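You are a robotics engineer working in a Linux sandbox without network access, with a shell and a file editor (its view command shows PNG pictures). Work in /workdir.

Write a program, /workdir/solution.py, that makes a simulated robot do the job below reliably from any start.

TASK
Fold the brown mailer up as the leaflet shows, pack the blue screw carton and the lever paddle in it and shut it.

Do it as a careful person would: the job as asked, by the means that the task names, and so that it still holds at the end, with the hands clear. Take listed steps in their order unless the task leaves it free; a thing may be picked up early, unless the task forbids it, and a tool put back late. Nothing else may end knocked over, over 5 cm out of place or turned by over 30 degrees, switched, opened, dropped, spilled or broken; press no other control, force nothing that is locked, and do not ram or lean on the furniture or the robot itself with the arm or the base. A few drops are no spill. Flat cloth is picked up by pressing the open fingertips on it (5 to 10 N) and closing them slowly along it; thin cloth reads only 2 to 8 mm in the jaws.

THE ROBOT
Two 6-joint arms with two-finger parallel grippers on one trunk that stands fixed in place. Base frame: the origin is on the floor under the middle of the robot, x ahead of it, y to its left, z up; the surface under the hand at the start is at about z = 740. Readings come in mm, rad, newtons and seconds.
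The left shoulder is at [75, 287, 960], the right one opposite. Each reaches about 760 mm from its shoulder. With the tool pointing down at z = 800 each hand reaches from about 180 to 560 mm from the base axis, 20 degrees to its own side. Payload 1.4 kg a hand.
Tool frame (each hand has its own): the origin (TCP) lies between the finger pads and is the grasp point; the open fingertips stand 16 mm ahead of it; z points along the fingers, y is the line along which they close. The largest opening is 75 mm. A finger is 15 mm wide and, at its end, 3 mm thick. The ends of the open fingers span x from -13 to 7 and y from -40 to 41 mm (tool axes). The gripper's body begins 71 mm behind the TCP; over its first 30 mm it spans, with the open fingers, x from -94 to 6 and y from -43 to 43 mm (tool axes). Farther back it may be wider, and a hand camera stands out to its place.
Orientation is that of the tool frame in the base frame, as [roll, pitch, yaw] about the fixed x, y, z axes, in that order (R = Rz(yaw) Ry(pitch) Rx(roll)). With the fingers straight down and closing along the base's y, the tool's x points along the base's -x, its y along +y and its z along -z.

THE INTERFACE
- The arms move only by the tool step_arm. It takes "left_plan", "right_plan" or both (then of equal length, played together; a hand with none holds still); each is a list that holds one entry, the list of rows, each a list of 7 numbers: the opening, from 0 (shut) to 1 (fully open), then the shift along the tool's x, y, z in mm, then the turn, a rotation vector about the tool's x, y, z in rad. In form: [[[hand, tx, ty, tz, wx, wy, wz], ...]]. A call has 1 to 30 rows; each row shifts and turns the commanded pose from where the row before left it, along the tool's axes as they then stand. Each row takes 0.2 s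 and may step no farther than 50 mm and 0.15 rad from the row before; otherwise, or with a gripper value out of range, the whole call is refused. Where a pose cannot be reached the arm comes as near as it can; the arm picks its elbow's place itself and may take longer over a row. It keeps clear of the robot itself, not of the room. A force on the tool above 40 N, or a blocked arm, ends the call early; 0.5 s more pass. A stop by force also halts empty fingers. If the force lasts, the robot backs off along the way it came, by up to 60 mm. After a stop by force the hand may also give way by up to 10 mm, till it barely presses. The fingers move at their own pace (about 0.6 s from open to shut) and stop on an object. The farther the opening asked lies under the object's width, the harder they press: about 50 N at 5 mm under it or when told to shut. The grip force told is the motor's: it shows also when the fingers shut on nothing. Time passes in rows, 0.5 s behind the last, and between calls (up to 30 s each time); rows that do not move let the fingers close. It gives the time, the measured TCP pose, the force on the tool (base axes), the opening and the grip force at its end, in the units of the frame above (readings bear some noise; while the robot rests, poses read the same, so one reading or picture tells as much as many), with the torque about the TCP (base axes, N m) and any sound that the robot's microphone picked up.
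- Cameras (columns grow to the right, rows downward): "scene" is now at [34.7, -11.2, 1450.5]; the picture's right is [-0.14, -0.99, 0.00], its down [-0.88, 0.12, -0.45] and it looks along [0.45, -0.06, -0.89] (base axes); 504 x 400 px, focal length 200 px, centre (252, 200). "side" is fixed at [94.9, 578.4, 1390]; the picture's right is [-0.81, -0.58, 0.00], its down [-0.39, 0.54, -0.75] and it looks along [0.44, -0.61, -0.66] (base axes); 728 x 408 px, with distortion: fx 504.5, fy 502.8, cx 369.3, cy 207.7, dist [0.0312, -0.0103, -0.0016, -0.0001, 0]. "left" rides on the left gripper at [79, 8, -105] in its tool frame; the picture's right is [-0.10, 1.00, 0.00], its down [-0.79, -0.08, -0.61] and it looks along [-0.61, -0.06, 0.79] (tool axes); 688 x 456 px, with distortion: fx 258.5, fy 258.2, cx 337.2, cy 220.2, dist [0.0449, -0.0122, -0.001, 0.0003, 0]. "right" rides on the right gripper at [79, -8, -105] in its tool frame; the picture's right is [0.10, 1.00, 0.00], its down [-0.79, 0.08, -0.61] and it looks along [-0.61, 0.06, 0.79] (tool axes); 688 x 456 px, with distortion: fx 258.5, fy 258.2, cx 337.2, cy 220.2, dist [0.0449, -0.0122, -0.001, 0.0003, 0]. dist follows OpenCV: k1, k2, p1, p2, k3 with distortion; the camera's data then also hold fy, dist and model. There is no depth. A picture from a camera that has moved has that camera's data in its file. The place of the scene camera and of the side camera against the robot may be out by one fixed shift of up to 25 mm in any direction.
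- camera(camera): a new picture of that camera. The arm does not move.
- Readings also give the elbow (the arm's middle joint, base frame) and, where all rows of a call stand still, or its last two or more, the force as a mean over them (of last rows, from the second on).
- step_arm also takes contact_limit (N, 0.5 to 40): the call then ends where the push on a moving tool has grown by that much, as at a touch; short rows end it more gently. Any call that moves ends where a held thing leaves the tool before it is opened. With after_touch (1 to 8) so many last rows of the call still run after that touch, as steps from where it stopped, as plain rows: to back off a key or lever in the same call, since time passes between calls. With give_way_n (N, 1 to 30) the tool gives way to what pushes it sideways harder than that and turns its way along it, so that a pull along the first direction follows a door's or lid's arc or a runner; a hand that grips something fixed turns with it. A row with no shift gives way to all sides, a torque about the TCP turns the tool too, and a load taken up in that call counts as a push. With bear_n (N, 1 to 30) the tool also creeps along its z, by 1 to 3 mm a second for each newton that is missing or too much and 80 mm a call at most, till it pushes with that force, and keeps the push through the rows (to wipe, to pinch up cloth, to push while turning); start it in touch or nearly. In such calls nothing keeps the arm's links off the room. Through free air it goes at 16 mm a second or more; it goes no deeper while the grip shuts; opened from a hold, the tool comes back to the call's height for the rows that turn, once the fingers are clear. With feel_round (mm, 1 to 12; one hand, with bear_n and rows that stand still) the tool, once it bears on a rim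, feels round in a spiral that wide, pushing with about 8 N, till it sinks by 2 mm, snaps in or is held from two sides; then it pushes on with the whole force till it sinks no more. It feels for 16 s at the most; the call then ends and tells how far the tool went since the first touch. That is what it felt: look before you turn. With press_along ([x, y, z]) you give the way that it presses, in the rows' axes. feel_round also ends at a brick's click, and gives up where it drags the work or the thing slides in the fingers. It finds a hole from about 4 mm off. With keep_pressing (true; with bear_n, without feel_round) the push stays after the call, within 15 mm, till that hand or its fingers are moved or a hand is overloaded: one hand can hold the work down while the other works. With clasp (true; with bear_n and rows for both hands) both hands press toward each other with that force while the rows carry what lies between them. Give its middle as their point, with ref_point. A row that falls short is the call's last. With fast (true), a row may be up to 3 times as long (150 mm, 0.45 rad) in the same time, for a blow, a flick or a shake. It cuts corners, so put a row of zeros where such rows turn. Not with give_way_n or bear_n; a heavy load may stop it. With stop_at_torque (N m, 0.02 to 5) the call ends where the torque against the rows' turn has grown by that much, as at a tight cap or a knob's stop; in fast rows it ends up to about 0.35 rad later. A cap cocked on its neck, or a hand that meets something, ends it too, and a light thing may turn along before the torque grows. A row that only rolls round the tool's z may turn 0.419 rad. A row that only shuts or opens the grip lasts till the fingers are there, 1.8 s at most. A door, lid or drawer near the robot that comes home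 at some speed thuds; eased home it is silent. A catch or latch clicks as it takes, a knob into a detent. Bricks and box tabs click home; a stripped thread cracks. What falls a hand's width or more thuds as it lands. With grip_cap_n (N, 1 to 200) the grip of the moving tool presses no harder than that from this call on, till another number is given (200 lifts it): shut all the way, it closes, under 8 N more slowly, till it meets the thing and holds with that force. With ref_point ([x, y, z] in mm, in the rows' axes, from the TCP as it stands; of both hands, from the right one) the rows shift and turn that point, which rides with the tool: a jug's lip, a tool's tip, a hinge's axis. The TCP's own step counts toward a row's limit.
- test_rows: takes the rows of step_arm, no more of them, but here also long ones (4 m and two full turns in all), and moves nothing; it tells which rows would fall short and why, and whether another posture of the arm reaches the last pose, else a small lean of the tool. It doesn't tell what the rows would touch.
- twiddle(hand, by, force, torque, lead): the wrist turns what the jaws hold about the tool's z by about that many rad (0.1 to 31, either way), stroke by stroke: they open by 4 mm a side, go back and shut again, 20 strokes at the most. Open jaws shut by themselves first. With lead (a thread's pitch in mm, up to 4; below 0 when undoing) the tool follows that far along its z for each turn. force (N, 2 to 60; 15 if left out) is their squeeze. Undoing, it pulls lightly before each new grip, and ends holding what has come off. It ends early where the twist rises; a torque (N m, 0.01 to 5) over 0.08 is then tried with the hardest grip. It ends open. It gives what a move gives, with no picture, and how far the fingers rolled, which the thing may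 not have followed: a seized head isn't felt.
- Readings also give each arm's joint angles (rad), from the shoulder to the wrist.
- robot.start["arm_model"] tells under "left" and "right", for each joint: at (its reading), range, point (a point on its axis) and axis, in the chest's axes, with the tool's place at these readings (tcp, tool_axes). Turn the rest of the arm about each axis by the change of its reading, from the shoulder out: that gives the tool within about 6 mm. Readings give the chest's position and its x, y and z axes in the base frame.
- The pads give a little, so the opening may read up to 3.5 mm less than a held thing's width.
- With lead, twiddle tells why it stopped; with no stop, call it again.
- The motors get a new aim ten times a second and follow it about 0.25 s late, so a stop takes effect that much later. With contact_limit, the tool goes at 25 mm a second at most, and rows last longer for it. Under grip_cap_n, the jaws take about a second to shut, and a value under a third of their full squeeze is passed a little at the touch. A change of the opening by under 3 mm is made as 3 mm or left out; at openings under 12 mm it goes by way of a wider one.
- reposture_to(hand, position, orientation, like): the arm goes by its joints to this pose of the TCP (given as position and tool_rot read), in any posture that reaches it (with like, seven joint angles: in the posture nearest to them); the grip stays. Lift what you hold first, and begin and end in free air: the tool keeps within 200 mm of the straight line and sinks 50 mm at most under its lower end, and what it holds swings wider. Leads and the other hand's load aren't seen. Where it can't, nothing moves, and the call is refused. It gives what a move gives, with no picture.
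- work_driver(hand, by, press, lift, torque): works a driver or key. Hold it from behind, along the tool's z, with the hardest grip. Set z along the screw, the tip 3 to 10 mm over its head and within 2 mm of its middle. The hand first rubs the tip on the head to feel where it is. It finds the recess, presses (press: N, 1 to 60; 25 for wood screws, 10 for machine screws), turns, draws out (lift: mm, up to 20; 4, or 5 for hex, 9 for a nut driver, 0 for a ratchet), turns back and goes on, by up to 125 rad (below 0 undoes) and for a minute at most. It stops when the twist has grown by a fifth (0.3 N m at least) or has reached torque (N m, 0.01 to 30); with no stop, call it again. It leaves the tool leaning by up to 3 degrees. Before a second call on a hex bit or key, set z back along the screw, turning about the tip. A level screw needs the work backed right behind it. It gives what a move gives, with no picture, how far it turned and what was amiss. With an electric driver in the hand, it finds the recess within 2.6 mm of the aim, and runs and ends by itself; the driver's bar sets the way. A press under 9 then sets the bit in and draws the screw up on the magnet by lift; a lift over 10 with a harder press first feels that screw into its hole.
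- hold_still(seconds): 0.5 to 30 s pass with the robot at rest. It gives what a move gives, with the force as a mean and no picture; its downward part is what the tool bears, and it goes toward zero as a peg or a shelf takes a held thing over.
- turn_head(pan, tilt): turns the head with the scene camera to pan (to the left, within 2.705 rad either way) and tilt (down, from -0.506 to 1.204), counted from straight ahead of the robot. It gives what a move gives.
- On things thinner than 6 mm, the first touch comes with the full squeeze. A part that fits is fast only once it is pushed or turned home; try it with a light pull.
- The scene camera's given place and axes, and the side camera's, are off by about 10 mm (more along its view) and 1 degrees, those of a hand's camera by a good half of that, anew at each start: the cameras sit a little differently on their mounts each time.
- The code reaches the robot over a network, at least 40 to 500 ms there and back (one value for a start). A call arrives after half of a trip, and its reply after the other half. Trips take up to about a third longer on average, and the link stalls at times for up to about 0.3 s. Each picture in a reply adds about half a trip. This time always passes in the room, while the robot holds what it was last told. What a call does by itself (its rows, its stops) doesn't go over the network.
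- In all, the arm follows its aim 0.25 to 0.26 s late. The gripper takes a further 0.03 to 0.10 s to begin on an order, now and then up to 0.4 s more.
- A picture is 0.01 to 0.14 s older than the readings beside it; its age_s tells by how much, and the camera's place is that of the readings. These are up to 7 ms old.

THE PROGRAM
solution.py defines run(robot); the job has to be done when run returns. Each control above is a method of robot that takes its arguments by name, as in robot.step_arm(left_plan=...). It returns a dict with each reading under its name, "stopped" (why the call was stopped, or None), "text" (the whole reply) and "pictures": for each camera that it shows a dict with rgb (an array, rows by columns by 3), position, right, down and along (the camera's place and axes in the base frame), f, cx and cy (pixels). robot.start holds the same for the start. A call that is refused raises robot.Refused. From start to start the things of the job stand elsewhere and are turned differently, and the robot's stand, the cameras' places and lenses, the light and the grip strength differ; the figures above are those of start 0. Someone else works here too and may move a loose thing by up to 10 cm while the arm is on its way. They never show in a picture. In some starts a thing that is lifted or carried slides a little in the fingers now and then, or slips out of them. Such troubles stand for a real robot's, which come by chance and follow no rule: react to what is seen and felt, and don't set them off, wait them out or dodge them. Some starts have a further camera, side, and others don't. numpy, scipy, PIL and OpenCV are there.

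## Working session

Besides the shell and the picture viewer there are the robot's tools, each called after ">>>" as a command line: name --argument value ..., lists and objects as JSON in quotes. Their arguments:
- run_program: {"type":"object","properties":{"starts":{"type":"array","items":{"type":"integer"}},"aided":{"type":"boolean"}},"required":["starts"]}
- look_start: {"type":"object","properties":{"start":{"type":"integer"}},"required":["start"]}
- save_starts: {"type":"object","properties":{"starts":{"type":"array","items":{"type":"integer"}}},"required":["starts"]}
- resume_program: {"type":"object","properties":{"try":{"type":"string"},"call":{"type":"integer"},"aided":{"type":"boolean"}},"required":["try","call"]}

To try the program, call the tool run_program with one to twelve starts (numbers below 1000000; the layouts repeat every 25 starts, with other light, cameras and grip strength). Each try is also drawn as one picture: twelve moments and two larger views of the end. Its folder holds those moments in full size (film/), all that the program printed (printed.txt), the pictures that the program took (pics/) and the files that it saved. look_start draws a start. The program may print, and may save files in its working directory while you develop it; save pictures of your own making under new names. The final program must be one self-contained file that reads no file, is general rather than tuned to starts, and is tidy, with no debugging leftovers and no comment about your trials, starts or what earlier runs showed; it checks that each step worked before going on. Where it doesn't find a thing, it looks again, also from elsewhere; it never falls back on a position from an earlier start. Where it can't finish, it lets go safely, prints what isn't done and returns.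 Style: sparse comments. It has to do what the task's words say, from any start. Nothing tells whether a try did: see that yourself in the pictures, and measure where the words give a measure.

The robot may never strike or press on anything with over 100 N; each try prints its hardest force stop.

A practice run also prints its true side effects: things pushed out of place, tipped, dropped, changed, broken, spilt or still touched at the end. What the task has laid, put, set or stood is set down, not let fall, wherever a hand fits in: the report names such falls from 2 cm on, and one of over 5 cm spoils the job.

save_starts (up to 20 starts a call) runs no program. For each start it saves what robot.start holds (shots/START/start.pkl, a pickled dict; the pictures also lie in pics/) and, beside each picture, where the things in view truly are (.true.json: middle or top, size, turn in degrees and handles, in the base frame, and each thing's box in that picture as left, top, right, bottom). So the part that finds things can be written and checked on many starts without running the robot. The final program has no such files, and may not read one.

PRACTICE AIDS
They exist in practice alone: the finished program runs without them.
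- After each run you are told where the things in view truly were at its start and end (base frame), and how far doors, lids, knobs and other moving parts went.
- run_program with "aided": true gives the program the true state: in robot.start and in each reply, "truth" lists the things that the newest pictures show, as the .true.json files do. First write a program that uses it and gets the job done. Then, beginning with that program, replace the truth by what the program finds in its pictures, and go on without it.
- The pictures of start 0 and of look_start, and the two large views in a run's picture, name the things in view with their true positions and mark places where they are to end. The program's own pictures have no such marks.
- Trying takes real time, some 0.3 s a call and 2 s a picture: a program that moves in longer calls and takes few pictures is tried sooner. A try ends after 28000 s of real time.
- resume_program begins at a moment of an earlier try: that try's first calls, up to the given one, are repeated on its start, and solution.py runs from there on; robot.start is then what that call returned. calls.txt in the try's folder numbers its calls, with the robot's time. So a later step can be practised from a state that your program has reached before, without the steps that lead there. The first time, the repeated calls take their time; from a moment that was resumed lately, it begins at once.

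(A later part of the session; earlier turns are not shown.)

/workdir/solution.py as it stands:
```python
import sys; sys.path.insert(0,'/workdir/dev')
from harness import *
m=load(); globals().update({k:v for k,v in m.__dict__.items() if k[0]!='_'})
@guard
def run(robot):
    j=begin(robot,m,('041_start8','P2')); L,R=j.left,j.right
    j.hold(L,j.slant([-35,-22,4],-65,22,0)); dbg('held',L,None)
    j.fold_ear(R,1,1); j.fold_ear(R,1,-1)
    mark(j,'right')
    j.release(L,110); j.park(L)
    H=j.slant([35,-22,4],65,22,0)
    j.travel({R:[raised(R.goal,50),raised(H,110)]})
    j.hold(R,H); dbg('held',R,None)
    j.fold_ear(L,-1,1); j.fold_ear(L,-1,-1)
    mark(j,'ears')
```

```bash
cd /workdir; cat dev/p2_see.py; cat dev/harness.py; cat chk.sh last.sh; cat dry.py
```

```text
# ---------------------------------------------------------------- the mailer's panels

def mirrored(half):
    return half + [(-x, y) for x, y in half[::-1]]


def panel_table():
    """For each panel: its parent, a point on its crease, the way it points when flat, its outline."""
    panels = {
        "floor": (None, (0, 0), 0, mirrored([(93.2, -56.5), (93.2, 56.5)])),
        "front": ("floor", (0, -56.5), -90, mirrored([(10, -121.4), (90, -121.4), (90, -56.5)])),
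        "back": ("floor", (0, 56.5), 90, mirrored([(90, 56.5), (90, 121.4)])),
        "lid": ("back", (0, 121.4), 90, mirrored([(82.3, 121.4), (82.3, 231.1)])),
        "tuck": ("lid", (0, 231.1), 90, mirrored([(77, 231.1), (77, 270), (71.5, 283.5), (58, 289.5)])),
    }
    ear = [(90, 59.5), (141, 59.5), (141, 104), (120, 117.5), (90, 118.5)]
    wing = [(82.3, 124), (100, 129.5), (110, 137), (125, 153), (138, 170), (138, 204), (82.3, 223)]
    for s in (1, -1):
        for name, parent, (x, y), shape in (
                ("front ear", "front", (90, -89), [(x, -y) for x, y in ear]), ("back ear", "back", (90, 89), ear),
                ("wing", "lid", (82.3, 187), wing),
                ("outer", "floor", (93.2, 0), [(93.2, -58), (158.4, -58), (158.4, 58), (93.2, 58)]),
                ("rim", ("outer", s), (158.4, 0), [(158.4, -54.4), (165.2, -54.3), (165.2, 54.3), (158.4, 54.4)]),
                ("inner", ("rim", s), (165.2, 0), [(165.2, -54), (227.5, -51), (227.5, 51), (165.2, 54)])):
            panels[name, s] = (parent, (s * x, y), 90 - 90 * s, [(s * x, y) for x, y in shape])
    return panels


PANELS = panel_table()


def crease(name):
    """A crease's frame on the flat blank: x points along the flap, z up, the origin in mid card."""
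    _, (x, y), way, _ = PANELS[name]
    return pose([x, y, CARD / 2], about(UP, way))


CREASES = {name: (crease(name), inv(crease(name))) for name in PANELS}


def folded(angles):
    """Where each panel is, in the mailer's frame, for these crease angles."""
    places = {None: np.eye(4)}
    for name, (parent, *_) in PANELS.items():
        c, s = np.cos(np.radians(angles.get(name, 0))), np.sin(np.radians(angles.get(name, 0)))
        there, back = CREASES[name]
        places[name] = places[parent] @ there @ np.array([[c, 0, -s, 0], [0, 1, 0, 0], [s, 0, c, 0], [0, 0, 0, 1]]) @ back
    del places[None]
    return places


# ---------------------------------------------------------------- the flat blank

# The blank's frame: origin under the middle of its floor, x to its right, y toward the lid.
HALF_WIDTH, HALF_DEPTH, WALL = 93.2, 56.5, 65.0
BLANK = [(0, -121.4), (90, -121.4), (93, -118.5), (120, -117.5), (141, -104), (141, -58), (158, -58), (159, -54.4),
         (227.5, -51), (227.5, 51), (159, 54.4), (158, 58), (141, 58), (141, 104), (120, 117.5), (88, 119), (88, 125),
         (100, 129.5), (110, 137), (125, 153), (138, 170), (138, 204), (82, 223), (77, 231), (77, 270), (71.5, 283.5),
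         (58, 289.5), (0, 289.5)]
CUT_EDGES = {
    "front": [[(12, -121.4), (88, -121.4)]],
    "front ear": [[(93, -118.5), (120, -117.5), (141, -104), (141, -64)]],
    "side": [[(144, -58), (157, -58)], [(160, -54.3), (227.5, -51), (227.5, -41)], [(227.5, -17), (227.5, 17)],
             [(227.5, 41), (227.5, 51), (160, 54.3)], [(157, 58), (144, 58)]],
    "back ear": [[(141, 64), (141, 104), (120, 117.5), (105, 118)]],
    "lid": [[(100, 129.5), (110, 137), (125, 153), (138, 170), (138, 204), (84, 222.5)],
            [(77, 234), (77, 270), (71.5, 283.5), (58, 289.5), (0, 289.5)]],
}


def outline(parts=CUT_EDGES, sides=(1, -1)):
    """Points along the blank's cut edges, with their outward normals."""
    points, normals = [], []
    for line in (np.array(line, float) for part in parts for line in CUT_EDGES[part]):
        for a, b in zip(line, line[1:]):
            count, t = max(1, int(np.linalg.norm(b - a) / 4)), unit(b - a)
            for k in range(count):
                x, y = a + (b - a) * (k + 0.5) / count
                points += [[s * x, y, CARD] for s in sides]
                normals += [[s * t[1], -t[0], 0] for s in sides]
    return np.array(points), np.array(normals)


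def find_edges(picture, place, points, normals, reach):
    """Looks across each outline point for the step from card to background."""
    light, red, tone = picture.channels()
    points = points.copy()
    points[((place[:3, 3] - points) * normals).sum(1) > 0, 2] -= CARD / 2
    uv = picture.project(points, place)
    along = picture.project(points + np.cross(UP, normals), place) - uv
    across = unit(np.c_[along[:, 1], -along[:, 0]])
    across *= np.sign(((picture.project(points + normals, place) - uv) * across).sum(1))[:, None]
    steps = np.arange(-reach - 3, reach + 3.1, 0.5)
    light, red, tone = (picture.sample(c, uv[:, None] + across[:, None] * steps[:, None]) for c in (light, red, tone))
    drop = red[:, 4:-8] - red[:, 8:-4]
    fits = (tone[:, :-12] > -0.22) & (tone[:, 12:] < -0.36) & (light[:, 12:] > 0.72 * light[:, :-12])
    score = np.where(fits, np.nan_to_num(drop), 0)
    rows, best = np.arange(len(uv)), np.clip(score.argmax(1), 1, score.shape[1] - 2)
    a, b, c = (drop[rows, best + k] for k in (-1, 0, 1))
    offset = steps[6:-6][best] + 0.5 * np.clip(0.5 * (a - c) / np.minimum(a - 2 * b + c, -1e-3), -1, 1)
    good = (score[rows, best] > 6) & np.isfinite(offset) & ((points - place[:3, 3]) @ place[:3, 2] > 30)
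    return points[good], (uv + across * offset[:, None])[good], across[good]


def edge_errors(picture, place, edges):
    points, uv, across = edges
    return ((picture.project(points, place) - uv) * across).sum(1)


def fit_camera(picture, place, model):
    """The camera's place in the blank's frame, from the outline; None if it does not fit."""
    for reach in (40, 25, 12, 5, 3):
        edges = find_edges(picture, place, *model, reach)
        if len(edges[0]) < 60:
            return None
        fit = least_squares(lambda x: np.r_[edge_errors(picture, place @ nudge(x), edges), x[:3] / 20, x[3:] / 100],
                            np.zeros(6), loss="cauchy", f_scale=max(0.6, reach / 6), x_scale=[1, 1, 1, 5, 5, 5])
        place = place @ nudge(fit.x)
    if np.median(np.abs(fit.fun)) > 0.6:
        return None
    return place, fit.jac.T @ fit.jac


def fit_blank(pictures, blank, model, reaches=(20, 10, 4)):
    """Slides and turns the blank on the table till its outline fits the pictures."""
    def shifted(x):
        return blank @ pose([x[0], x[1], 0], about(UP, x[2] / 3))

    for reach in reaches:
        found = [(p, find_edges(p, inv(blank) @ p.place, *model, reach)) for p in pictures]
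        count = sum(len(edges[0]) for _, edges in found)
        if count < 20:
            return blank, 0
        fit = least_squares(lambda x: np.concatenate([edge_errors(p, inv(shifted(x)) @ p.place, e) for p, e in found] + [x / 20]),
                            np.zeros(3), loss="cauchy", f_scale=max(1, reach / 5))
        blank = shifted(fit.x)
    return blank, int((np.abs(fit.fun) < 2).sum())


class TopView:
    """A picture laid out on a level plane."""

    def __init__(self, picture, z=TABLE, x=(80, 900), y=(-750, 750), size=4.0):
        self.size, self.origin = size, np.array([x[0], y[0]], float)
        X, Y = np.meshgrid(np.arange(*x, size), np.arange(*y, size), indexing="ij")
        self.xy = np.stack([X, Y], -1)
        uv = picture.project(np.stack([X, Y, np.full(X.shape, z)], -1))
        self.light, self.red, self.tone = (picture.sample(c, uv) for c in picture.channels())
        self.rgb = picture.sample(picture.rgb.astype(np.float32), uv)


def search_blank(picture):
    """The best place and turn for the blank's shape among the brown of the scene picture."""
    view = TopView(picture, x=(-100, 1100), y=(-900, 900), size=6.0)
    brown = np.where(np.isnan(view.tone), 0, np.where(view.tone > -0.25, 1, -1)).astype(np.float32)
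    shape = np.array(BLANK + [(-x, y) for x, y in BLANK[::-1]])
    best = (-np.inf, None)
    for yaw in range(0, 360, 4):
        corners = shape @ about(UP, yaw)[:2, :2].T / view.size + 55
        mask = cv2.fillPoly(np.zeros((111, 111), np.uint8), [np.round(corners[:, ::-1] * 16).astype(np.int32)], 1, shift=4)
        ring = cv2.dilate(mask, np.ones((7, 7), np.uint8)) - mask
        match = cv2.matchTemplate(brown, (mask / mask.sum() - 0.5 * ring / ring.sum()).astype(np.float32), cv2.TM_CCORR)
        i, j = np.unravel_index(match.argmax(), match.shape)
        if match[i, j] > best[0]:
            best = (match[i, j], flat(*view.xy[i + 55, j + 55], yaw))
    return best[1] if best[0] > 0.9 else None


def fingertip_pixels(pictures):
    """Where the two open fingertips are in a hand camera: they stay dark whatever lies behind."""
    bright = np.percentile([cv2.GaussianBlur(p.rgb.max(2).astype(np.float32), (0, 0), 0.6) for p in pictures], 60, axis=0)
    found = []
    for side in (-1, 1):
        u, v = pictures[0].project([5, side * 39.3, 14.8], pictures[0].arm.mount).astype(int)
        window = bright[v - 45:v + 60, u - 45:u + 45]
        level = (np.percentile(window[-25:], 15) + np.median(window[:25])) / 2
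        _, labels = cv2.connectedComponents((window < level).astype(np.uint8))
        rows, columns = np.nonzero(labels == np.bincount(labels[-1], labels[-1] > 0).argmax())
        end = rows < rows.min() + 5
        if rows.min() == 0 or end.sum() > 60:
            return None
        found.append([u - 45 + columns[end].mean(), v - 45 + rows[end].mean()])
    return np.array(found)


def calibrate(arms, views, tips, blanks):
    """Fits both arms' errors and the blank's places to hand pictures of the blank.

    A view is (picture, the camera's place in the blank's frame, its weight, index into blanks).
    """
    size = len(Arm.PRIOR)
    floor = np.diag(np.array([0.6, 0.6, 0.6, 3, 3, 3]) ** 2)
    weights = [np.linalg.cholesky(np.linalg.inv(np.linalg.inv(info) + floor)).T for _, _, info, _ in views]

    def split(x):
        moved = [B @ pose([a, b, 0], about(UP, c / 3)) for B, (a, b, c) in zip(blanks, x[2 * size:].reshape(-1, 3))]
        return {arm: x[i * size:(i + 1) * size] for i, arm in enumerate(arms)}, moved

    def errors(x):
        cals, moved = split(x)
        out = []
        for (picture, place, _, index), weight in zip(views, weights):
            D = inv(moved[index] @ place) @ picture.arm.camera(picture.q, picture.lag, cals[picture.arm])
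            out.append(weight @ np.r_[D[:3, 3], 1000 * turn_of(D[:3, :3])])
        for arm, cal in cals.items():
            picture = next(view[0] for view in views if view[0].arm is arm)
            seen = picture.project([[5, -39.3, 14.8], [5, 39.3, 14.8]], arm.mount @ nudge(cal[12:18]))
            out += [(seen - tips[arm]).ravel() / 0.5, (cal - Arm.PRIOR) / Arm.SPREAD]
        return np.concatenate(out)

    fit = least_squares(errors, np.r_[arms[0].cal, arms[1].cal, np.zeros(3 * len(blanks))], loss="soft_l1", f_scale=2.0, max_nfev=15)
    cals, moved = split(fit.x)
    for arm in arms:
        arm.cal = cals[arm]
    return moved, np.sqrt((fit.fun[:6 * len(views)].reshape(-1, 6) ** 2).mean(1))
"""dev only: builds the program from its parts, adds checkpoints, logging and debug pictures"""
import os, sys, pickle, types, glob, time, traceback
import numpy as np
np.set_printoptions(precision=1,suppress=True,linewidth=220)
def load():
    m=types.ModuleType('prog'); sys.modules['prog']=m; m.note=note; m.dbg=dbg; m.DRY=DRY
    for f in sorted(glob.glob('/workdir/dev/p[0-9]_*.py')): exec(compile(open(f).read(),f,'exec'),m.__dict__)
    return m
LOG=[None]
def note(*a):
    s=' '.join(str(round(float(x),1)) if isinstance(x,(float,np.floating)) else str(x) for x in a)
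    if LOG[0] is None: print(s)
    else: LOG[0].write(s+'\n'); LOG[0].flush()
class Wrap:
    def __init__(s,robot,n=0): s.r=robot; s.n=n; s.start=robot.start; s.Refused=robot.Refused; s.truth=robot.start.get('truth'); s.last=__import__('collections').defaultdict(int,robot.start); s.T={}
    def __getattr__(s,k):
        f=getattr(s.r,k)
        def g(**kw):
            t=time.time(); r=f(**kw); s.n+=1; a=s.T.setdefault(k,[0,0,0]); a[0]+=1; a[1]+=time.time()-t; a[2]+=r.get('time_s',s.last.get('time_s',0))-s.last.get('time_s',0); TIMES.update(s.T)
            if r.get('truth'): s.truth=r['truth']; KNOW.update({t['name']:t for t in r['truth']})
            if 'time_s' in r: s.last=r
            for key in r:
                if key not in KNOWN and key!='stops so far' and not key.startswith(('left_','right_')) and 'joints allow' not in key: note('  [',s.n,key,':',r[key],']')
            if r.get('stopped'): note('  [',s.n,'STOPPED',r['stopped'],']')
            return r
        return g
KNOWN={'stopped','text','time_s','chest position','chest axes','head pan, tilt','truth','pictures','taken'}
def short(n): return n.replace('brown mailer ','').replace('right ','R').replace('left ','L').replace(' wall','').replace('front ear','fe').replace('back ear','be').replace('lid wing','wing')
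def state(job,tag='',cams=('scene',)):
    """takes pictures (so the truth is fresh) and logs the true angles"""
    if DRY[0]: return {}
    T={t['name']:t for t in job.robot.truth or []} if not cams else {}
    for c in cams:
        p=job.look({'left':job.left,'right':job.right}.get(c)); SHOTS.append((f'{job.robot.n} {tag}',p.rgb,c))
        for t in job.robot.truth or []: T[t['name']]=t
        KNOW.update({t['name']:t for t in job.robot.truth or []})
        pickle.dump((p,dict(KNOW),job.box,tag),open(f'view_{job.robot.n}.pkl','wb'))
    m=T.get('brown mailer',{})
    note(f'#{job.robot.n}',tag,'| box',m.get('centre'),m.get('yaw'),m.get('tilt'),'|',' '.join(f"{short(n)}={t['now']:.0f}" for n,t in sorted(T.items()) if 'now' in t and abs(t['now'])>1.5))
    return T
SHOTS=[]; KNOW={}; TIMES={}
def sheet():
    import cv2
    if not SHOTS: return
    ims=[]
    for tag,rgb,c in SHOTS:
        rgb=np.asarray(rgb)
        if c=='scene': rgb=rgb[90:290,110:394]
        elif c!='side': rgb=rgb[60:340,130:544]
        im=cv2.resize(rgb,(560,380),interpolation=cv2.INTER_CUBIC); im=(255*(im/255.)**0.8).astype(np.uint8)
        cv2.putText(im,tag,(5,20),0,0.6,(255,255,0),2); ims.append(im)
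    for k in range(0,len(ims),12):
        P=ims[k:k+12]; P+=[P[0]*0]*(-len(P)%3)
        cv2.imwrite(f'sheet{k//12}.jpg',np.vstack([np.hstack(P[i:i+3]) for i in range(0,len(P),3)])[:,:,::-1],[1,88])
def mark(job,name):
    w=job.robot; job.robot=None
    for p in [v[0] for v in job.views]+[getattr(job,'scene',None)]:
        if p is not None and hasattr(p,'cache'): del p.cache
    pickle.dump((job,w.n),open(f'ck_{name}.pkl','wb')); job.robot=w
    note('== checkpoint',name,'call',w.n,'t',w.last.get('time_s'))
def begin(robot,m,ck=None):
    LOG[0]=open('log.txt','w')
    if ck is None: job=m.Job(Wrap(robot))
    else: job,n=pickle.load(open(f'/workdir/runs/{ck[0]}/ck_{ck[1]}.pkl','rb')); job.robot=Wrap(robot,n)
    JOB[0]=job; return job
JOB=[None]
def guard(f):
    def run(robot):
        t=time.time()
        try: f(robot)
        except Exception: note(traceback.format_exc()[-900:])
        finally: sheet(); JOB[0] and mark(JOB[0],'end'); note('real s',time.time()-t,{k:np.round(v) for k,v in TIMES.items()})
    return run
class Dry:
    """offline stand-in: the arms go exactly where they are sent"""
    Refused=Exception; start={}
    def __getattr__(s,k): return lambda **kw:{}
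def dry(m,run):
    """runs run(robot) without the robot, to check reach"""
    import harness, io
    import coll
    def send(self,aims,grips=None,**o):
        worst=[]
        for i in range(max(map(len,aims.values()))):
            for arm,q in aims.items():
                arm.aim=q[min(i,len(q)-1)]
                if grips and arm in grips: arm.grip=grips[arm][min(i,len(grips[arm])-1)]; arm.opening=75*arm.grip
            L,R=self.arms; worst.append(coll.clear(L,L.aim,L.grip,R,R.aim,R.grip))
        w=np.min(worst,0); ROWS[0]+=len(worst)+4
        if w.min()<15: note('  !! clearance arms/platform',w,[f'{f.name}:{f.lineno}' for f in traceback.extract_stack() if 'p3' in f.filename or 'solution' in f.filename])
        for arm,q in aims.items(): arm.q=arm.solve(arm.goal,q[-1])[0]-arm.cal[6:12]/1000
    m.Rig.send=send; m.Rig.take=lambda s,r:r
    DRY[0]=True; os.makedirs('/tmp/dry',exist_ok=True); os.chdir('/tmp/dry'); run(Dry()); print(open('log.txt').read()[-4000:],'robot s',ROWS[0]*0.2)
DRY=[False]; ROWS=[0]; TRACE=[]

def dbg(tag,arm=None,frame=None,cams=()):
    """logs true angles and the arm's tip (and tilt) in a frame"""
    j=JOB[0]; m=sys.modules['prog']
    if DRY[0]: return
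    T=state(j,tag,cams)
    if arm is not None:
        F=m.inv(j.box if frame is None else frame); P=F@arm.tip(); G=F@arm.goal
        note('     tip',P[:3,3],'goal',G[:3,3],'rot err',np.degrees(m.turn_of(P[:3,:3]@G[:3,:3].T)),'F',F[:3,:3]@(np.linalg.solve(arm.jacobian(arm.q,m.TIP)[1].T,arm.lag()*m.STIFFNESS*1000))[:3],'open',arm.opening,'grip',j.robot.last[arm.name+'_grip_force'])
    return T
def cheat(j,cams=('scene',),tag='truth'):
    """box pose and angles from the truth (start 8 gauge)"""
    if DRY[0]: return
    m=sys.modules['prog']; T=state(j,tag,cams); b=T['brown mailer']; old=j.box
    j.box=m.flat(b['centre'][0]-14.8,b['centre'][1]-2.4,b['yaw']-0.3); D=m.inv(j.box)@old
    note('     believed box was off by',D[:2,3],m.yaw_of(D)); return T
#!/bin/bash
cd /workdir; python dry.py 2>&1 | grep -E '!!|Error|Failed|robot s|solution.py' | cut -c1-220
#!/bin/bash
rm -f /workdir/v/sheet*; d=$(ls -d /workdir/runs/* | tail -1); echo $d; cat $d/log.txt; tail -1 $d/calls.txt; for f in $d/sheet*.jpg; do [ -f $f ] && cp $f /workdir/v/; done; true
import solution,harness
harness.dry(solution.m,solution.run)
```

View /workdir/v/sheet0.jpg

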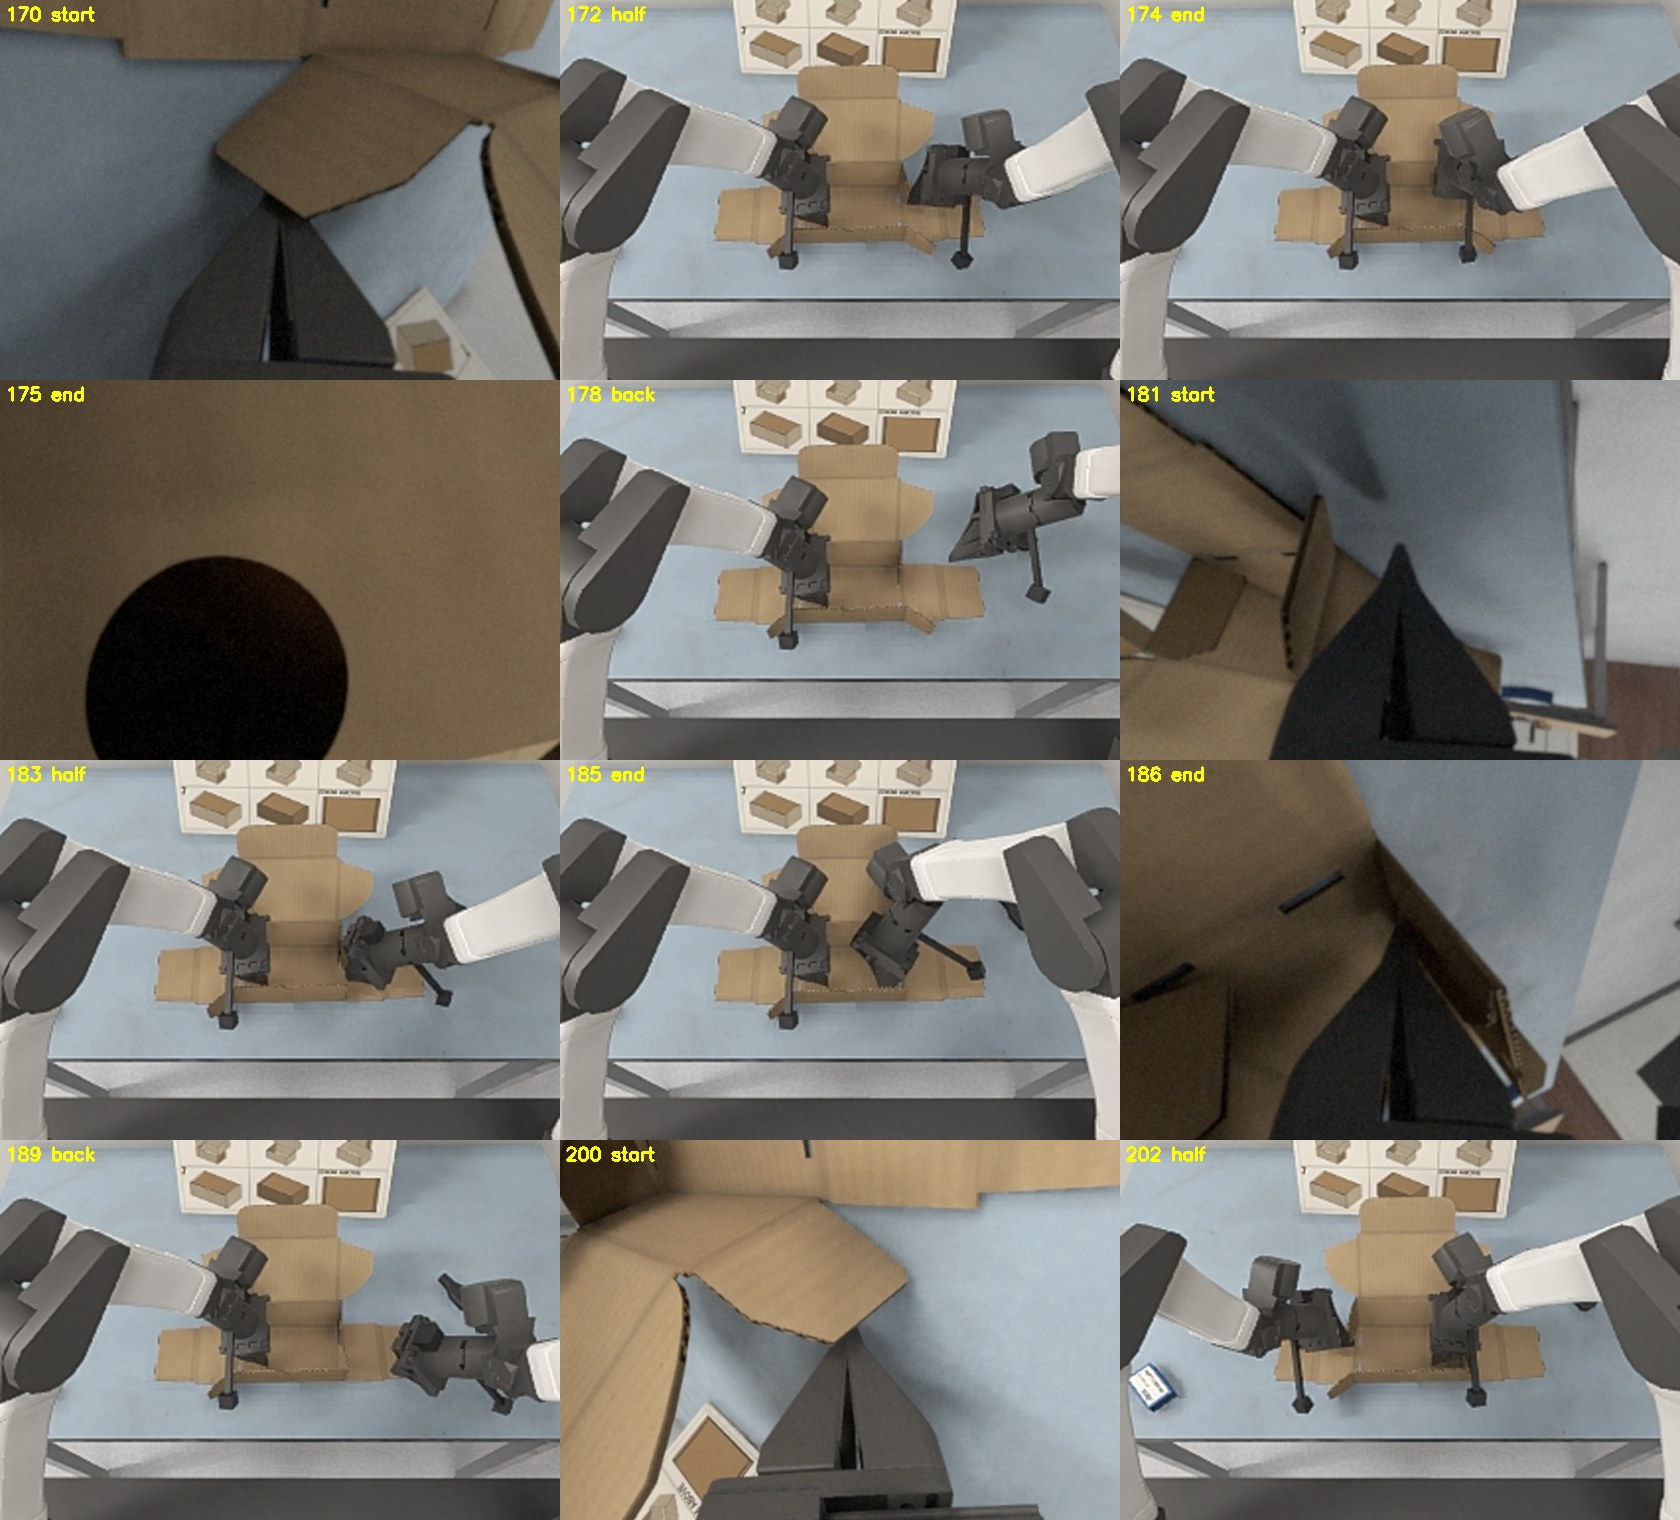

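View /workdir/v/sheet1.jpg

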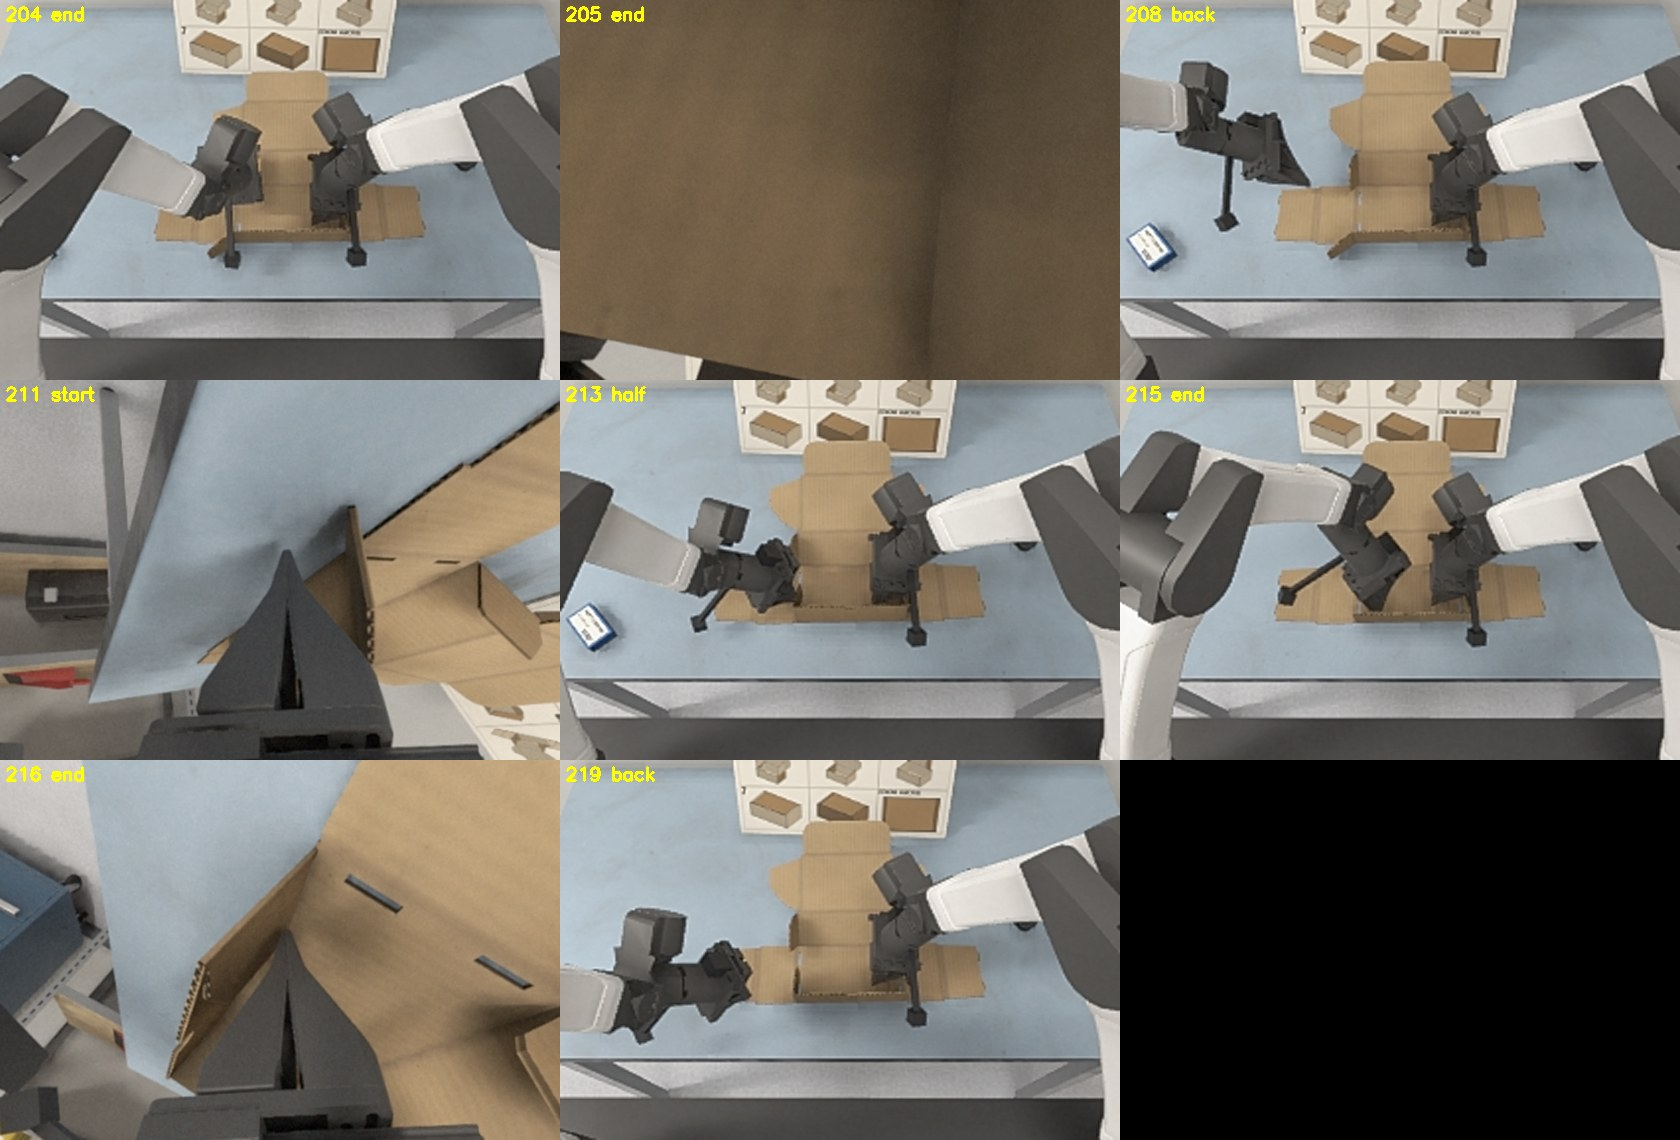

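```bash
cd /workdir; cat runs/045_start8/log.txt; cat runs/039_start8/solution.py runs/040_start8/solution.py runs/041_start8/solution.py; cat dev/plan.py dev/coll.py
```

```text
hold 21.8
#167 held | box [402.0, 0.0, 741.0] -89.0 0 | back=83 front=89 Lbe=-34 Lfe=-36 lid=-28 Rbe=-34 Rfe=-32
     tip [-39.9 -29.7   0.2] goal [-39.8 -29.8   0.2] rot err [ 0. -0.  0.] F [ -0.6   0.6 -24.2] open 0.0 grip 39.4
#170 start | box [402.0, 0.0, 741.0] -89.0 0 | back=83 front=89 Lbe=-34 Lfe=-36 lid=-28 Rbe=-34
     tip [ 14.8  -0.3 -43.7] goal [ 18.7   0.  -46.4] rot err [-0.4  0.2 -0. ] F [-0.4 -5.8 -7. ] open 0.0 grip 38.4
#172 half | box [402.0, 0.0, 741.0] -89.0 0 | back=80 front=89 Lbe=-34 Lfe=-36 Rbe=81 Rfe=-32
     tip [ 5.2 -3.8 38.5] goal [ 6.8  0.  27.2] rot err [-2.5  1.  -0.4] F [-0.9  6.2  9.6] open 0.0 grip 38.2
#175 end | box [402.0, 0.0, 741.0] -89.0 0 | back=79 front=89 Lbe=-31 Lfe=-36 lid=-28 Rbe=172 Rfe=-32
     tip [-37.4   7.    7.6] goal [-28.3   0.   12.6] rot err [ 1.4  0.5 -1.7] F [ -9.7  -5.5 -12.6] open 0.0 grip 38.5
#178 back | box [402.0, 0.0, 741.0] -89.0 0 | back=79 front=89 Lbe=-31 Lfe=-36 Rbe=95 Rfe=-32
     tip [73.8 50.  24.5] goal [72.2 49.5 25.1] rot err [ 0.7 -0.  -0.2] F [ 2.9  7.5 -8.4] open 0.0 grip 38.5
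#181 start | box [402.0, 0.0, 741.0] -89.0 0 | back=79 front=89 Lbe=-31 Lfe=-36 Rbe=95 Rfe=-32
     tip [ 12.2  -0.7 -43.5] goal [ 12.4   0.  -46.4] rot err [0.4 0.2 0.1] F [-9.1  7.5  4.8] open 0.0 grip 38.1
#183 half | box [402.0, 0.0, 741.0] -89.0 0 | back=79 front=91 Lbe=-31 Lfe=-36 Rbe=95 Rfe=96
     tip [ 1.7 -4.8 35.1] goal [ 6.8  0.  27.2] rot err [ 1.9 -0.2  0.9] F [-1.4  4.6 13.2] open 0.0 grip 38.4
#186 end | box [402.0, 0.0, 741.0] -89.0 0 | back=79 front=85 Lbe=-31 Lfe=-36 Rbe=95 Rfe=172
     tip [-33.6  -0.6   7.2] goal [-28.3   0.   12.6] rot err [-1.5  0.2  0.8] F [-6.3  2.  10. ] open 0.0 grip 38.2
#189 back | box [402.0, 0.0, 741.0] -89.0 0 | back=79 front=84 Lbe=-31 Lfe=-36 Rbe=95 Rfe=94
     tip [ 65.9 -50.1 -10.7] goal [ 66.6 -49.5  -9.9] rot err [ 0.5 -0.2  0.1] F [ 5.1 -6.  -3.7] open 0.0 grip 38.4
== checkpoint right call 189 t 318.1
hold 22.8
#197 held | box [402.0, 0.0, 741.0] -89.0 0 | back=79 front=84 Lbe=-31 Lfe=-36 lid=-28 Rbe=95 Rfe=94
     tip [ 39.4 -28.7  -2.2] goal [ 39.3 -27.7  -1.8] rot err [-0.1 -0.1  0.1] F [ -0.7   1.2 -25. ] open 0.0 grip 37.9
#200 start | box [402.0, 0.0, 741.0] -89.0 0 | back=79 front=84 Lbe=-31 lid=-28 Rbe=95 Rfe=94
     tip [ 17.4  -3.8 -46.7] goal [ 18.7   0.  -46.4] rot err [-0.5 -0.1  0. ] F [ -0.5   7.8 -56.7] open 0.0 grip 39.0
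#202 half | box [402.0, 0.0, 741.0] -89.0 0 | back=67 front=84 Lbe=79 Lfe=-36 Rbe=95 Rfe=94
     tip [ 3.8  2.4 40.8] goal [ 6.8  0.  27.2] rot err [2.6 0.9 0.5] F [-1.  -3.1  5.3] open 0.0 grip 39.8
#205 end | box [403.0, 0.0, 741.0] -89.0 0 | back=31 front=84 Lbe=145 Lfe=-36 Rbe=95 Rfe=94
     tip [-31.5  -0.1  12.3] goal [-28.3   0.   12.6] rot err [-0.3 -0.   1. ] F [-10.6   3.  -13.2] open 0.0 grip 39.7
#208 back | box [402.0, 0.0, 741.0] -89.0 0 | back=45 front=84 Lbe=79 Lfe=-36 Rbe=95 Rfe=94
     tip [ 72.8 -48.3  25.3] goal [ 72.2 -49.5  25.1] rot err [-0.3 -0.2  0.1] F [ 2.1 -5.6  5.3] open 0.0 grip 39.5
#211 start | box [402.0, 0.0, 741.0] -89.0 0 | back=45 front=84 Lbe=79 Lfe=-36 Rbe=95 Rfe=94
     tip [ 11.5   1.6 -43.3] goal [ 12.4   0.  -46.4] rot err [-0.3  0.3 -0.3] F [-8.1 -8.6  3.5] open 0.0 grip 39.1
#213 half | box [402.0, 0.0, 741.0] -89.0 0 | back=45 front=91 Lbe=79 Lfe=99 Rbe=95 Rfe=94
     tip [ 1.1  5.5 36.9] goal [ 6.8  0.  27.2] rot err [-2.  -0.3 -1.1] F [-0.2 -3.3  8.7] open 0.0 grip 39.3
#216 end | box [402.0, 0.0, 741.0] -89.0 0 | back=45 front=80 Lbe=79 Lfe=172 Rbe=95 Rfe=94
     tip [-36.2   5.    4.8] goal [-28.3   0.   12.6] rot err [ 1.1 -0.  -1. ] F [-8.5 -4.1 17.8] open 0.0 grip 39.3
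#219 back | box [402.0, 0.0, 741.0] -89.0 0 | back=45 front=80 Lbe=79 Lfe=95 Rbe=95 Rfe=94
     tip [67.8 48.3 -9.9] goal [66.6 49.5 -9.9] rot err [-0.3  0.1 -0. ] F [ 4.8  9.4 -6.4] open 0.0 grip 38.9
== checkpoint ears call 219 t 372.6
== checkpoint end call 219 t 372.6
real s 174.2 {'step_arm': array([ 37., 149., 101.]), 'camera': array([20., 24.,  0.])}
import sys; sys.path.insert(0,'/workdir/dev')
from harness import *
m=load(); globals().update({k:v for k,v in m.__dict__.items() if k[0]!='_'})
@guard
def run(robot):
    j=begin(robot,m,('038_start8','tuck')); L,R=j.left,j.right
    H=lambda lean:j.slant([-10,-20,4],0,lean,-90)
    j.hold(R,H(24)); dbg('held',R,None,('scene',))
    T=j.slant([-10,305,6],180,55,-90); O=T[:3,:3]; B=j.hinge('back'); K=3
    j.move({L:[raised(L.goal,0),raised(T,40),T]},step=15,free=False,grips={L:[0]})
    j.move({L:j.slant([-10,270,5],180,55,-90)},step=8,free=False); dbg('under',L,B)
    S=[(10,a,r) for a,r in ((1,213),(8,205),(20,196),(32,188),(48,178),(66,165),(76,110),(82,60),(100,52),(120,50),(138,50),(155,50),(172,50))]
    for a,b in ((0,5),(4,6),(5,7),(6,9)):
        j.sweep(L,B,S[a:b],O,K); dbg(str(S[b-1][1]),L,B,('scene',))
    mark(j,'up')
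    p=R.tip()[:3,3]; path=[pose(p,H(l)[:3,:3]) for l in (30,36,42,46)]
    note('strength',R.strength(path[-1]))
    j.follow({R:path},push={R:down(R.strength(path[-1]))}); dbg('leant',R,None,('scene',))
    O=j.slant([0,0,0],180,40,-90)[:3,:3]
    j.sweep(L,B,S[8:11],O,K); dbg('138',L,B,('scene',))
    mark(j,'138')
    P=R.tip(); j.follow({R:[P@pose([0,0,-d]) for d in (0,8,30,60,100,140,170)]},push={R:[down(f) for f in (8,0,0,0,0,0,0)]}); dbg('gone',L,B,('scene',))
    j.sweep(L,B,S[10:],O,5,step=8); dbg('flat',L,B,('scene',))
    j.sweep(L,B,[S[-1],(10,70,55)],O,K); dbg('rel',L,B,('scene','right'))
import sys; sys.path.insert(0,'/workdir/dev')
from harness import *
m=load(); globals().update({k:v for k,v in m.__dict__.items() if k[0]!='_'})
@guard
def run(robot):
    j=begin(robot,m,('039_start8','up')); L,R=j.left,j.right
    B=j.hinge('back'); K=4
    O=j.slant([0,0,0],180,48,-90)[:3,:3]
    S=[(10,a,r) for a,r in ((100,52),(125,55),(140,55),(155,55),(170,55))]
    for a,b in ((0,2),(1,3),(2,4),(3,5)):
        j.sweep(L,B,S[a:b],O,K+a*0.5,step=8); dbg(str(S[b-1][1]),L,B,('scene',))
    for f in (18,26):
        j.follow({L:[L.tip()]*2},push={L:f*(B[:3,:3]@[-0.2,0,-1])}); dbg(f'press{f}',L,B,('scene',))
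    dbg('',R,None,('left','right'))
    j.sweep(L,B,[(10,150,55),(10,60,55)],O,K); dbg('rel',L,B,('scene','right'))
import sys; sys.path.insert(0,'/workdir/dev')
from harness import *
m=load(); globals().update({k:v for k,v in m.__dict__.items() if k[0]!='_'})
@guard
def run(robot):
    j=begin(robot,m,('040_start8','end')); L,R=j.left,j.right
    j.release(R,90)
    j.move({L:[j.slant([-10,200,50],180,48,-90),L.above(j.slant([-10,220,230],180,20,-90),250)]},step=35)
    T=j.slant([40,-125,40],0,52,-90); O=T[:3,:3]
    j.travel({R:[raised(T,70)],L:[L.above(j.at(-55,22,4,-90,10),h) for h in (250,170,100)]})
    j.hold(L,j.at(-55,22,4,-90,10)); dbg('held',L,None,('scene',))
    j.move({R:T},step=20)
    B=j.hinge('front')
    j.sweep(R,B,[(40,30,75),(40,50,56),(40,100,56)],O,3.5); dbg('100',R,B,('scene',))
    j.sweep(R,B,[(40,100,56),(40,150,56)],[O,j.slant([0,0,0],0,52,-90)[:3,:3]],4.5); dbg('150',R,B,('scene',))
    j.flatten(R,B); dbg('flat',R,B,('scene','right'))
    j.sweep(R,B,[(40,160,56),(40,75,58),(40,60,90)],j.slant([0,0,0],0,52,-90)[:3,:3],0); dbg('rel',R,B,('scene',))
    j.release(L,90); j.park(R)
    fork=Fork(L,j.hinge('front',-28),pitch=25)
    G=fork(-25,30,0,50)
    j.travel({L:raised(G,60)},grips={L:[0.67]}); j.move({L:G},step=20,exact=2); j.jaws({L:0},grip_cap_n=30); j.jaws({L:0}); dbg('pinched',L,None,('left',))
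    grip=inv(j.box)@G; goal=flat(380,0,-90)
    j.follow({L:[raised(between(j.box,goal,k/18)@grip,3) for k in range(19)]+[goal@grip]},rest=2)
    B=L.tip()@inv(grip); j.box=flat(B[0,3],B[1,3],yaw_of(B))
    j.jaws({L:0.6},grip_cap_n=200); j.rise(L,height=80); cheat(j,('scene','left'))
    mark(j,'P2')
"""dev only: offline search for hand poses"""
import sys; sys.path.insert(0,'/workdir/dev')
import numpy as np, pickle, harness, coll
m=harness.load()
job,_=pickle.load(open('/workdir/runs/009_start8/ck_cal.pkl','rb'))
L,R=job.left,job.right
for a in (L,R): a.cal=np.zeros(21)
S=coll.S
HAND=S[S[:,0]==3]
def hand_balls(T,g):
    """T: fingertip pose"""
    out=[]
    for s in (1,-1):
        out.append(m.apply(T,HAND[:,1:4]*[1,s,1]+s*g*37.5*HAND[:,5:6]*[0,1,0]-m.TIP))
    return np.concatenate(out),np.r_[HAND[:,4],HAND[:,4]]
def cloud(angles,only=None,skip=()):
    P=[];N=[]
    for n,T in m.folded(angles).items():
        k=n if isinstance(n,str) else n[0]
        if n in skip or k in skip or (only and k not in only and n not in only): continue
        p=m.apply(T,coll.panel_points(m)[n]); P.append(p); N+=[n]*len(p)
    from scipy.spatial import cKDTree
    return cKDTree(np.concatenate(P)),N
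def clr(b,r,tree,rmin=8):
    k=r>=rmin; d,i=tree[0].query(b[k]); d=d-r[k]-1.5; j=d.argmin(); return d[j],tree[1][i[j]],int(np.nonzero(k)[0][j]%(len(r)//2))
def tilted(azimuth,lean,heading):
    """box frame; fingers point toward azimuth (0=+Y, 90=-X) by lean; heading as for an upright hand"""
    o=m.about(m.UP,90+azimuth)
    return o@m.about([0,-1,0],lean)@o.T@m.facing(90+heading)
def ik(arm,T,q=None):
    q0=arm.solve(m.pose([380,arm.side*120,850],m.facing(0)),arm.zero)[0] if q is None else q
    q,e=arm.solve(T,q0)
    return q,e
def margin(arm,q): return np.degrees(np.minimum(q-arm.range[:,0],arm.range[:,1]-q)).min()
def arm_balls(arm,q,g,box):
    b,r=coll.balls(arm,q,g); return m.apply(m.inv(box),b),r
def platform(arm,q,g):
    p,r=coll.balls(arm,q,g); d=np.stack([p[:,0]-170,np.abs(p[:,2]-850)-35],-1); return (np.linalg.norm(np.maximum(d,0),axis=-1)-r).min()
"""dev only: rough sphere model of the arms"""
import numpy as np
S=np.array([[3,1.5,1.5,11,5,1],[3,-4,3,-4,8,1],[3,-8,5,-22,12,1],[3,-28,5,-25,9,1],[3,-5,12,-50,13,1],[3,-45,10,-48,15,1],[3,-80,12,-52,14,1],
 [3,-10,26,-85,17,0],[3,-78,26,-85,17,0],[3,-44,22,-85,20,0],[3,-44,0,-115,28,0],[3,-44,0,-145,28,0],[3,84,0,-112,15,0],[3,45,0,-114,8,0],[3,15,0,-114,8,0],
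 [2,5,0,-1,34,0],[1,70,3,9,31,0],[1,67,0,-31,31,0],[0,1,19,6,34,0],[0,0,10,-61,24,0],[0,0,0,-131,24,0],[0,0,16,-235,42,0]],float)
LK=S[:,0].astype(int)
def unit(v): return v/np.linalg.norm(v)
def frames(a,q):
    T,ax,pt=a.chain(q); c=T[:3,:3]@[-44,0,-166]+T[:3,3]; x=ax[4]*np.sign(ax[4]@(pt[4]-c))
    def F(o,z,x):
        z=unit(z); x=unit(x-z*(x@z)); M=np.eye(4); M[:3,:3]=np.array([x,np.cross(z,x),z]).T; M[:3,3]=o; return M
    u=np.cross(x,ax[3])
    return np.array([F(pt[3],pt[3]-pt[2],np.cross(ax[3],pt[3]-pt[2])),F(c,u*np.sign(u@(c-pt[3])),x),F(c,T[:3,2],x),T])
def balls(a,q,g):
    F=frames(a,q)[LK]; out=[]
    for s in (1,-1):
        p=S[:,1:4]*[1,s,1]+s*g*37.5*S[:,5:6]*[0,1,0]; out.append(np.einsum('sij,sj->si',F[:,:3,:3],p)+F[:,:3,3])
    return np.concatenate(out),np.r_[S[:,4],S[:,4]]
def clear(L,qL,gL,R,qR,gR):
    (a,r),(b,_)=balls(L,qL,gL),balls(R,qR,gR)
    p=np.r_[a,b]; d=np.stack([p[:,0]-170,np.abs(p[:,2]-850)-35],-1)
    return (np.linalg.norm(a[:,None]-b[None],axis=-1)-r[:,None]-r).min(),(np.linalg.norm(np.maximum(d,0),axis=-1)-np.r_[r,r]).min()
_P={}
def panel_points(m):
    import cv2
    if not _P:
        for n,(_,_,_,poly) in m.PANELS.items():
            poly=np.array(poly,float); pts=[a+(b-a)*t for a,b in zip(poly,np.roll(poly,-1,0)) for t in np.linspace(0,1,2+int(np.linalg.norm(b-a)/5))]
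            lo,hi=poly.min(0),poly.max(0)
            pts+=[(x,y) for x in np.arange(lo[0],hi[0],8) for y in np.arange(lo[1],hi[1],8) if cv2.pointPolygonTest(poly.astype(np.float32),(float(x),float(y)),False)>0]
            _P[n]=np.c_[np.array(pts),np.full(len(pts),1.5)]
    return _P
def to_box(m,arm,q,g,box,angles,rmin=11,skip=()):
    """least clearance of the hand's bigger spheres to the panels: (mm, panel, sphere index)"""
    b,r=balls(arm,q,g); b=m.apply(arm.footing(arm.cal),b); idx=np.nonzero(r>=rmin)[0]; best=(1e9,)
    for n,T in m.folded(angles).items():
        if n in skip or n[0] in skip: continue
        d=np.linalg.norm(m.apply(box@T,panel_points(m)[n])[:,None]-b[idx],axis=-1).min(0)-r[idx]-1.5
        if d.min()<best[0]: best=(round(float(d.min())),n,int(idx[d.argmin()]%len(S)))
    return best
def to_table(arm,q,g):
    b,r=balls(arm,q,g); return round(float((b[:,2]-r)[r>=8].min()-740))
```

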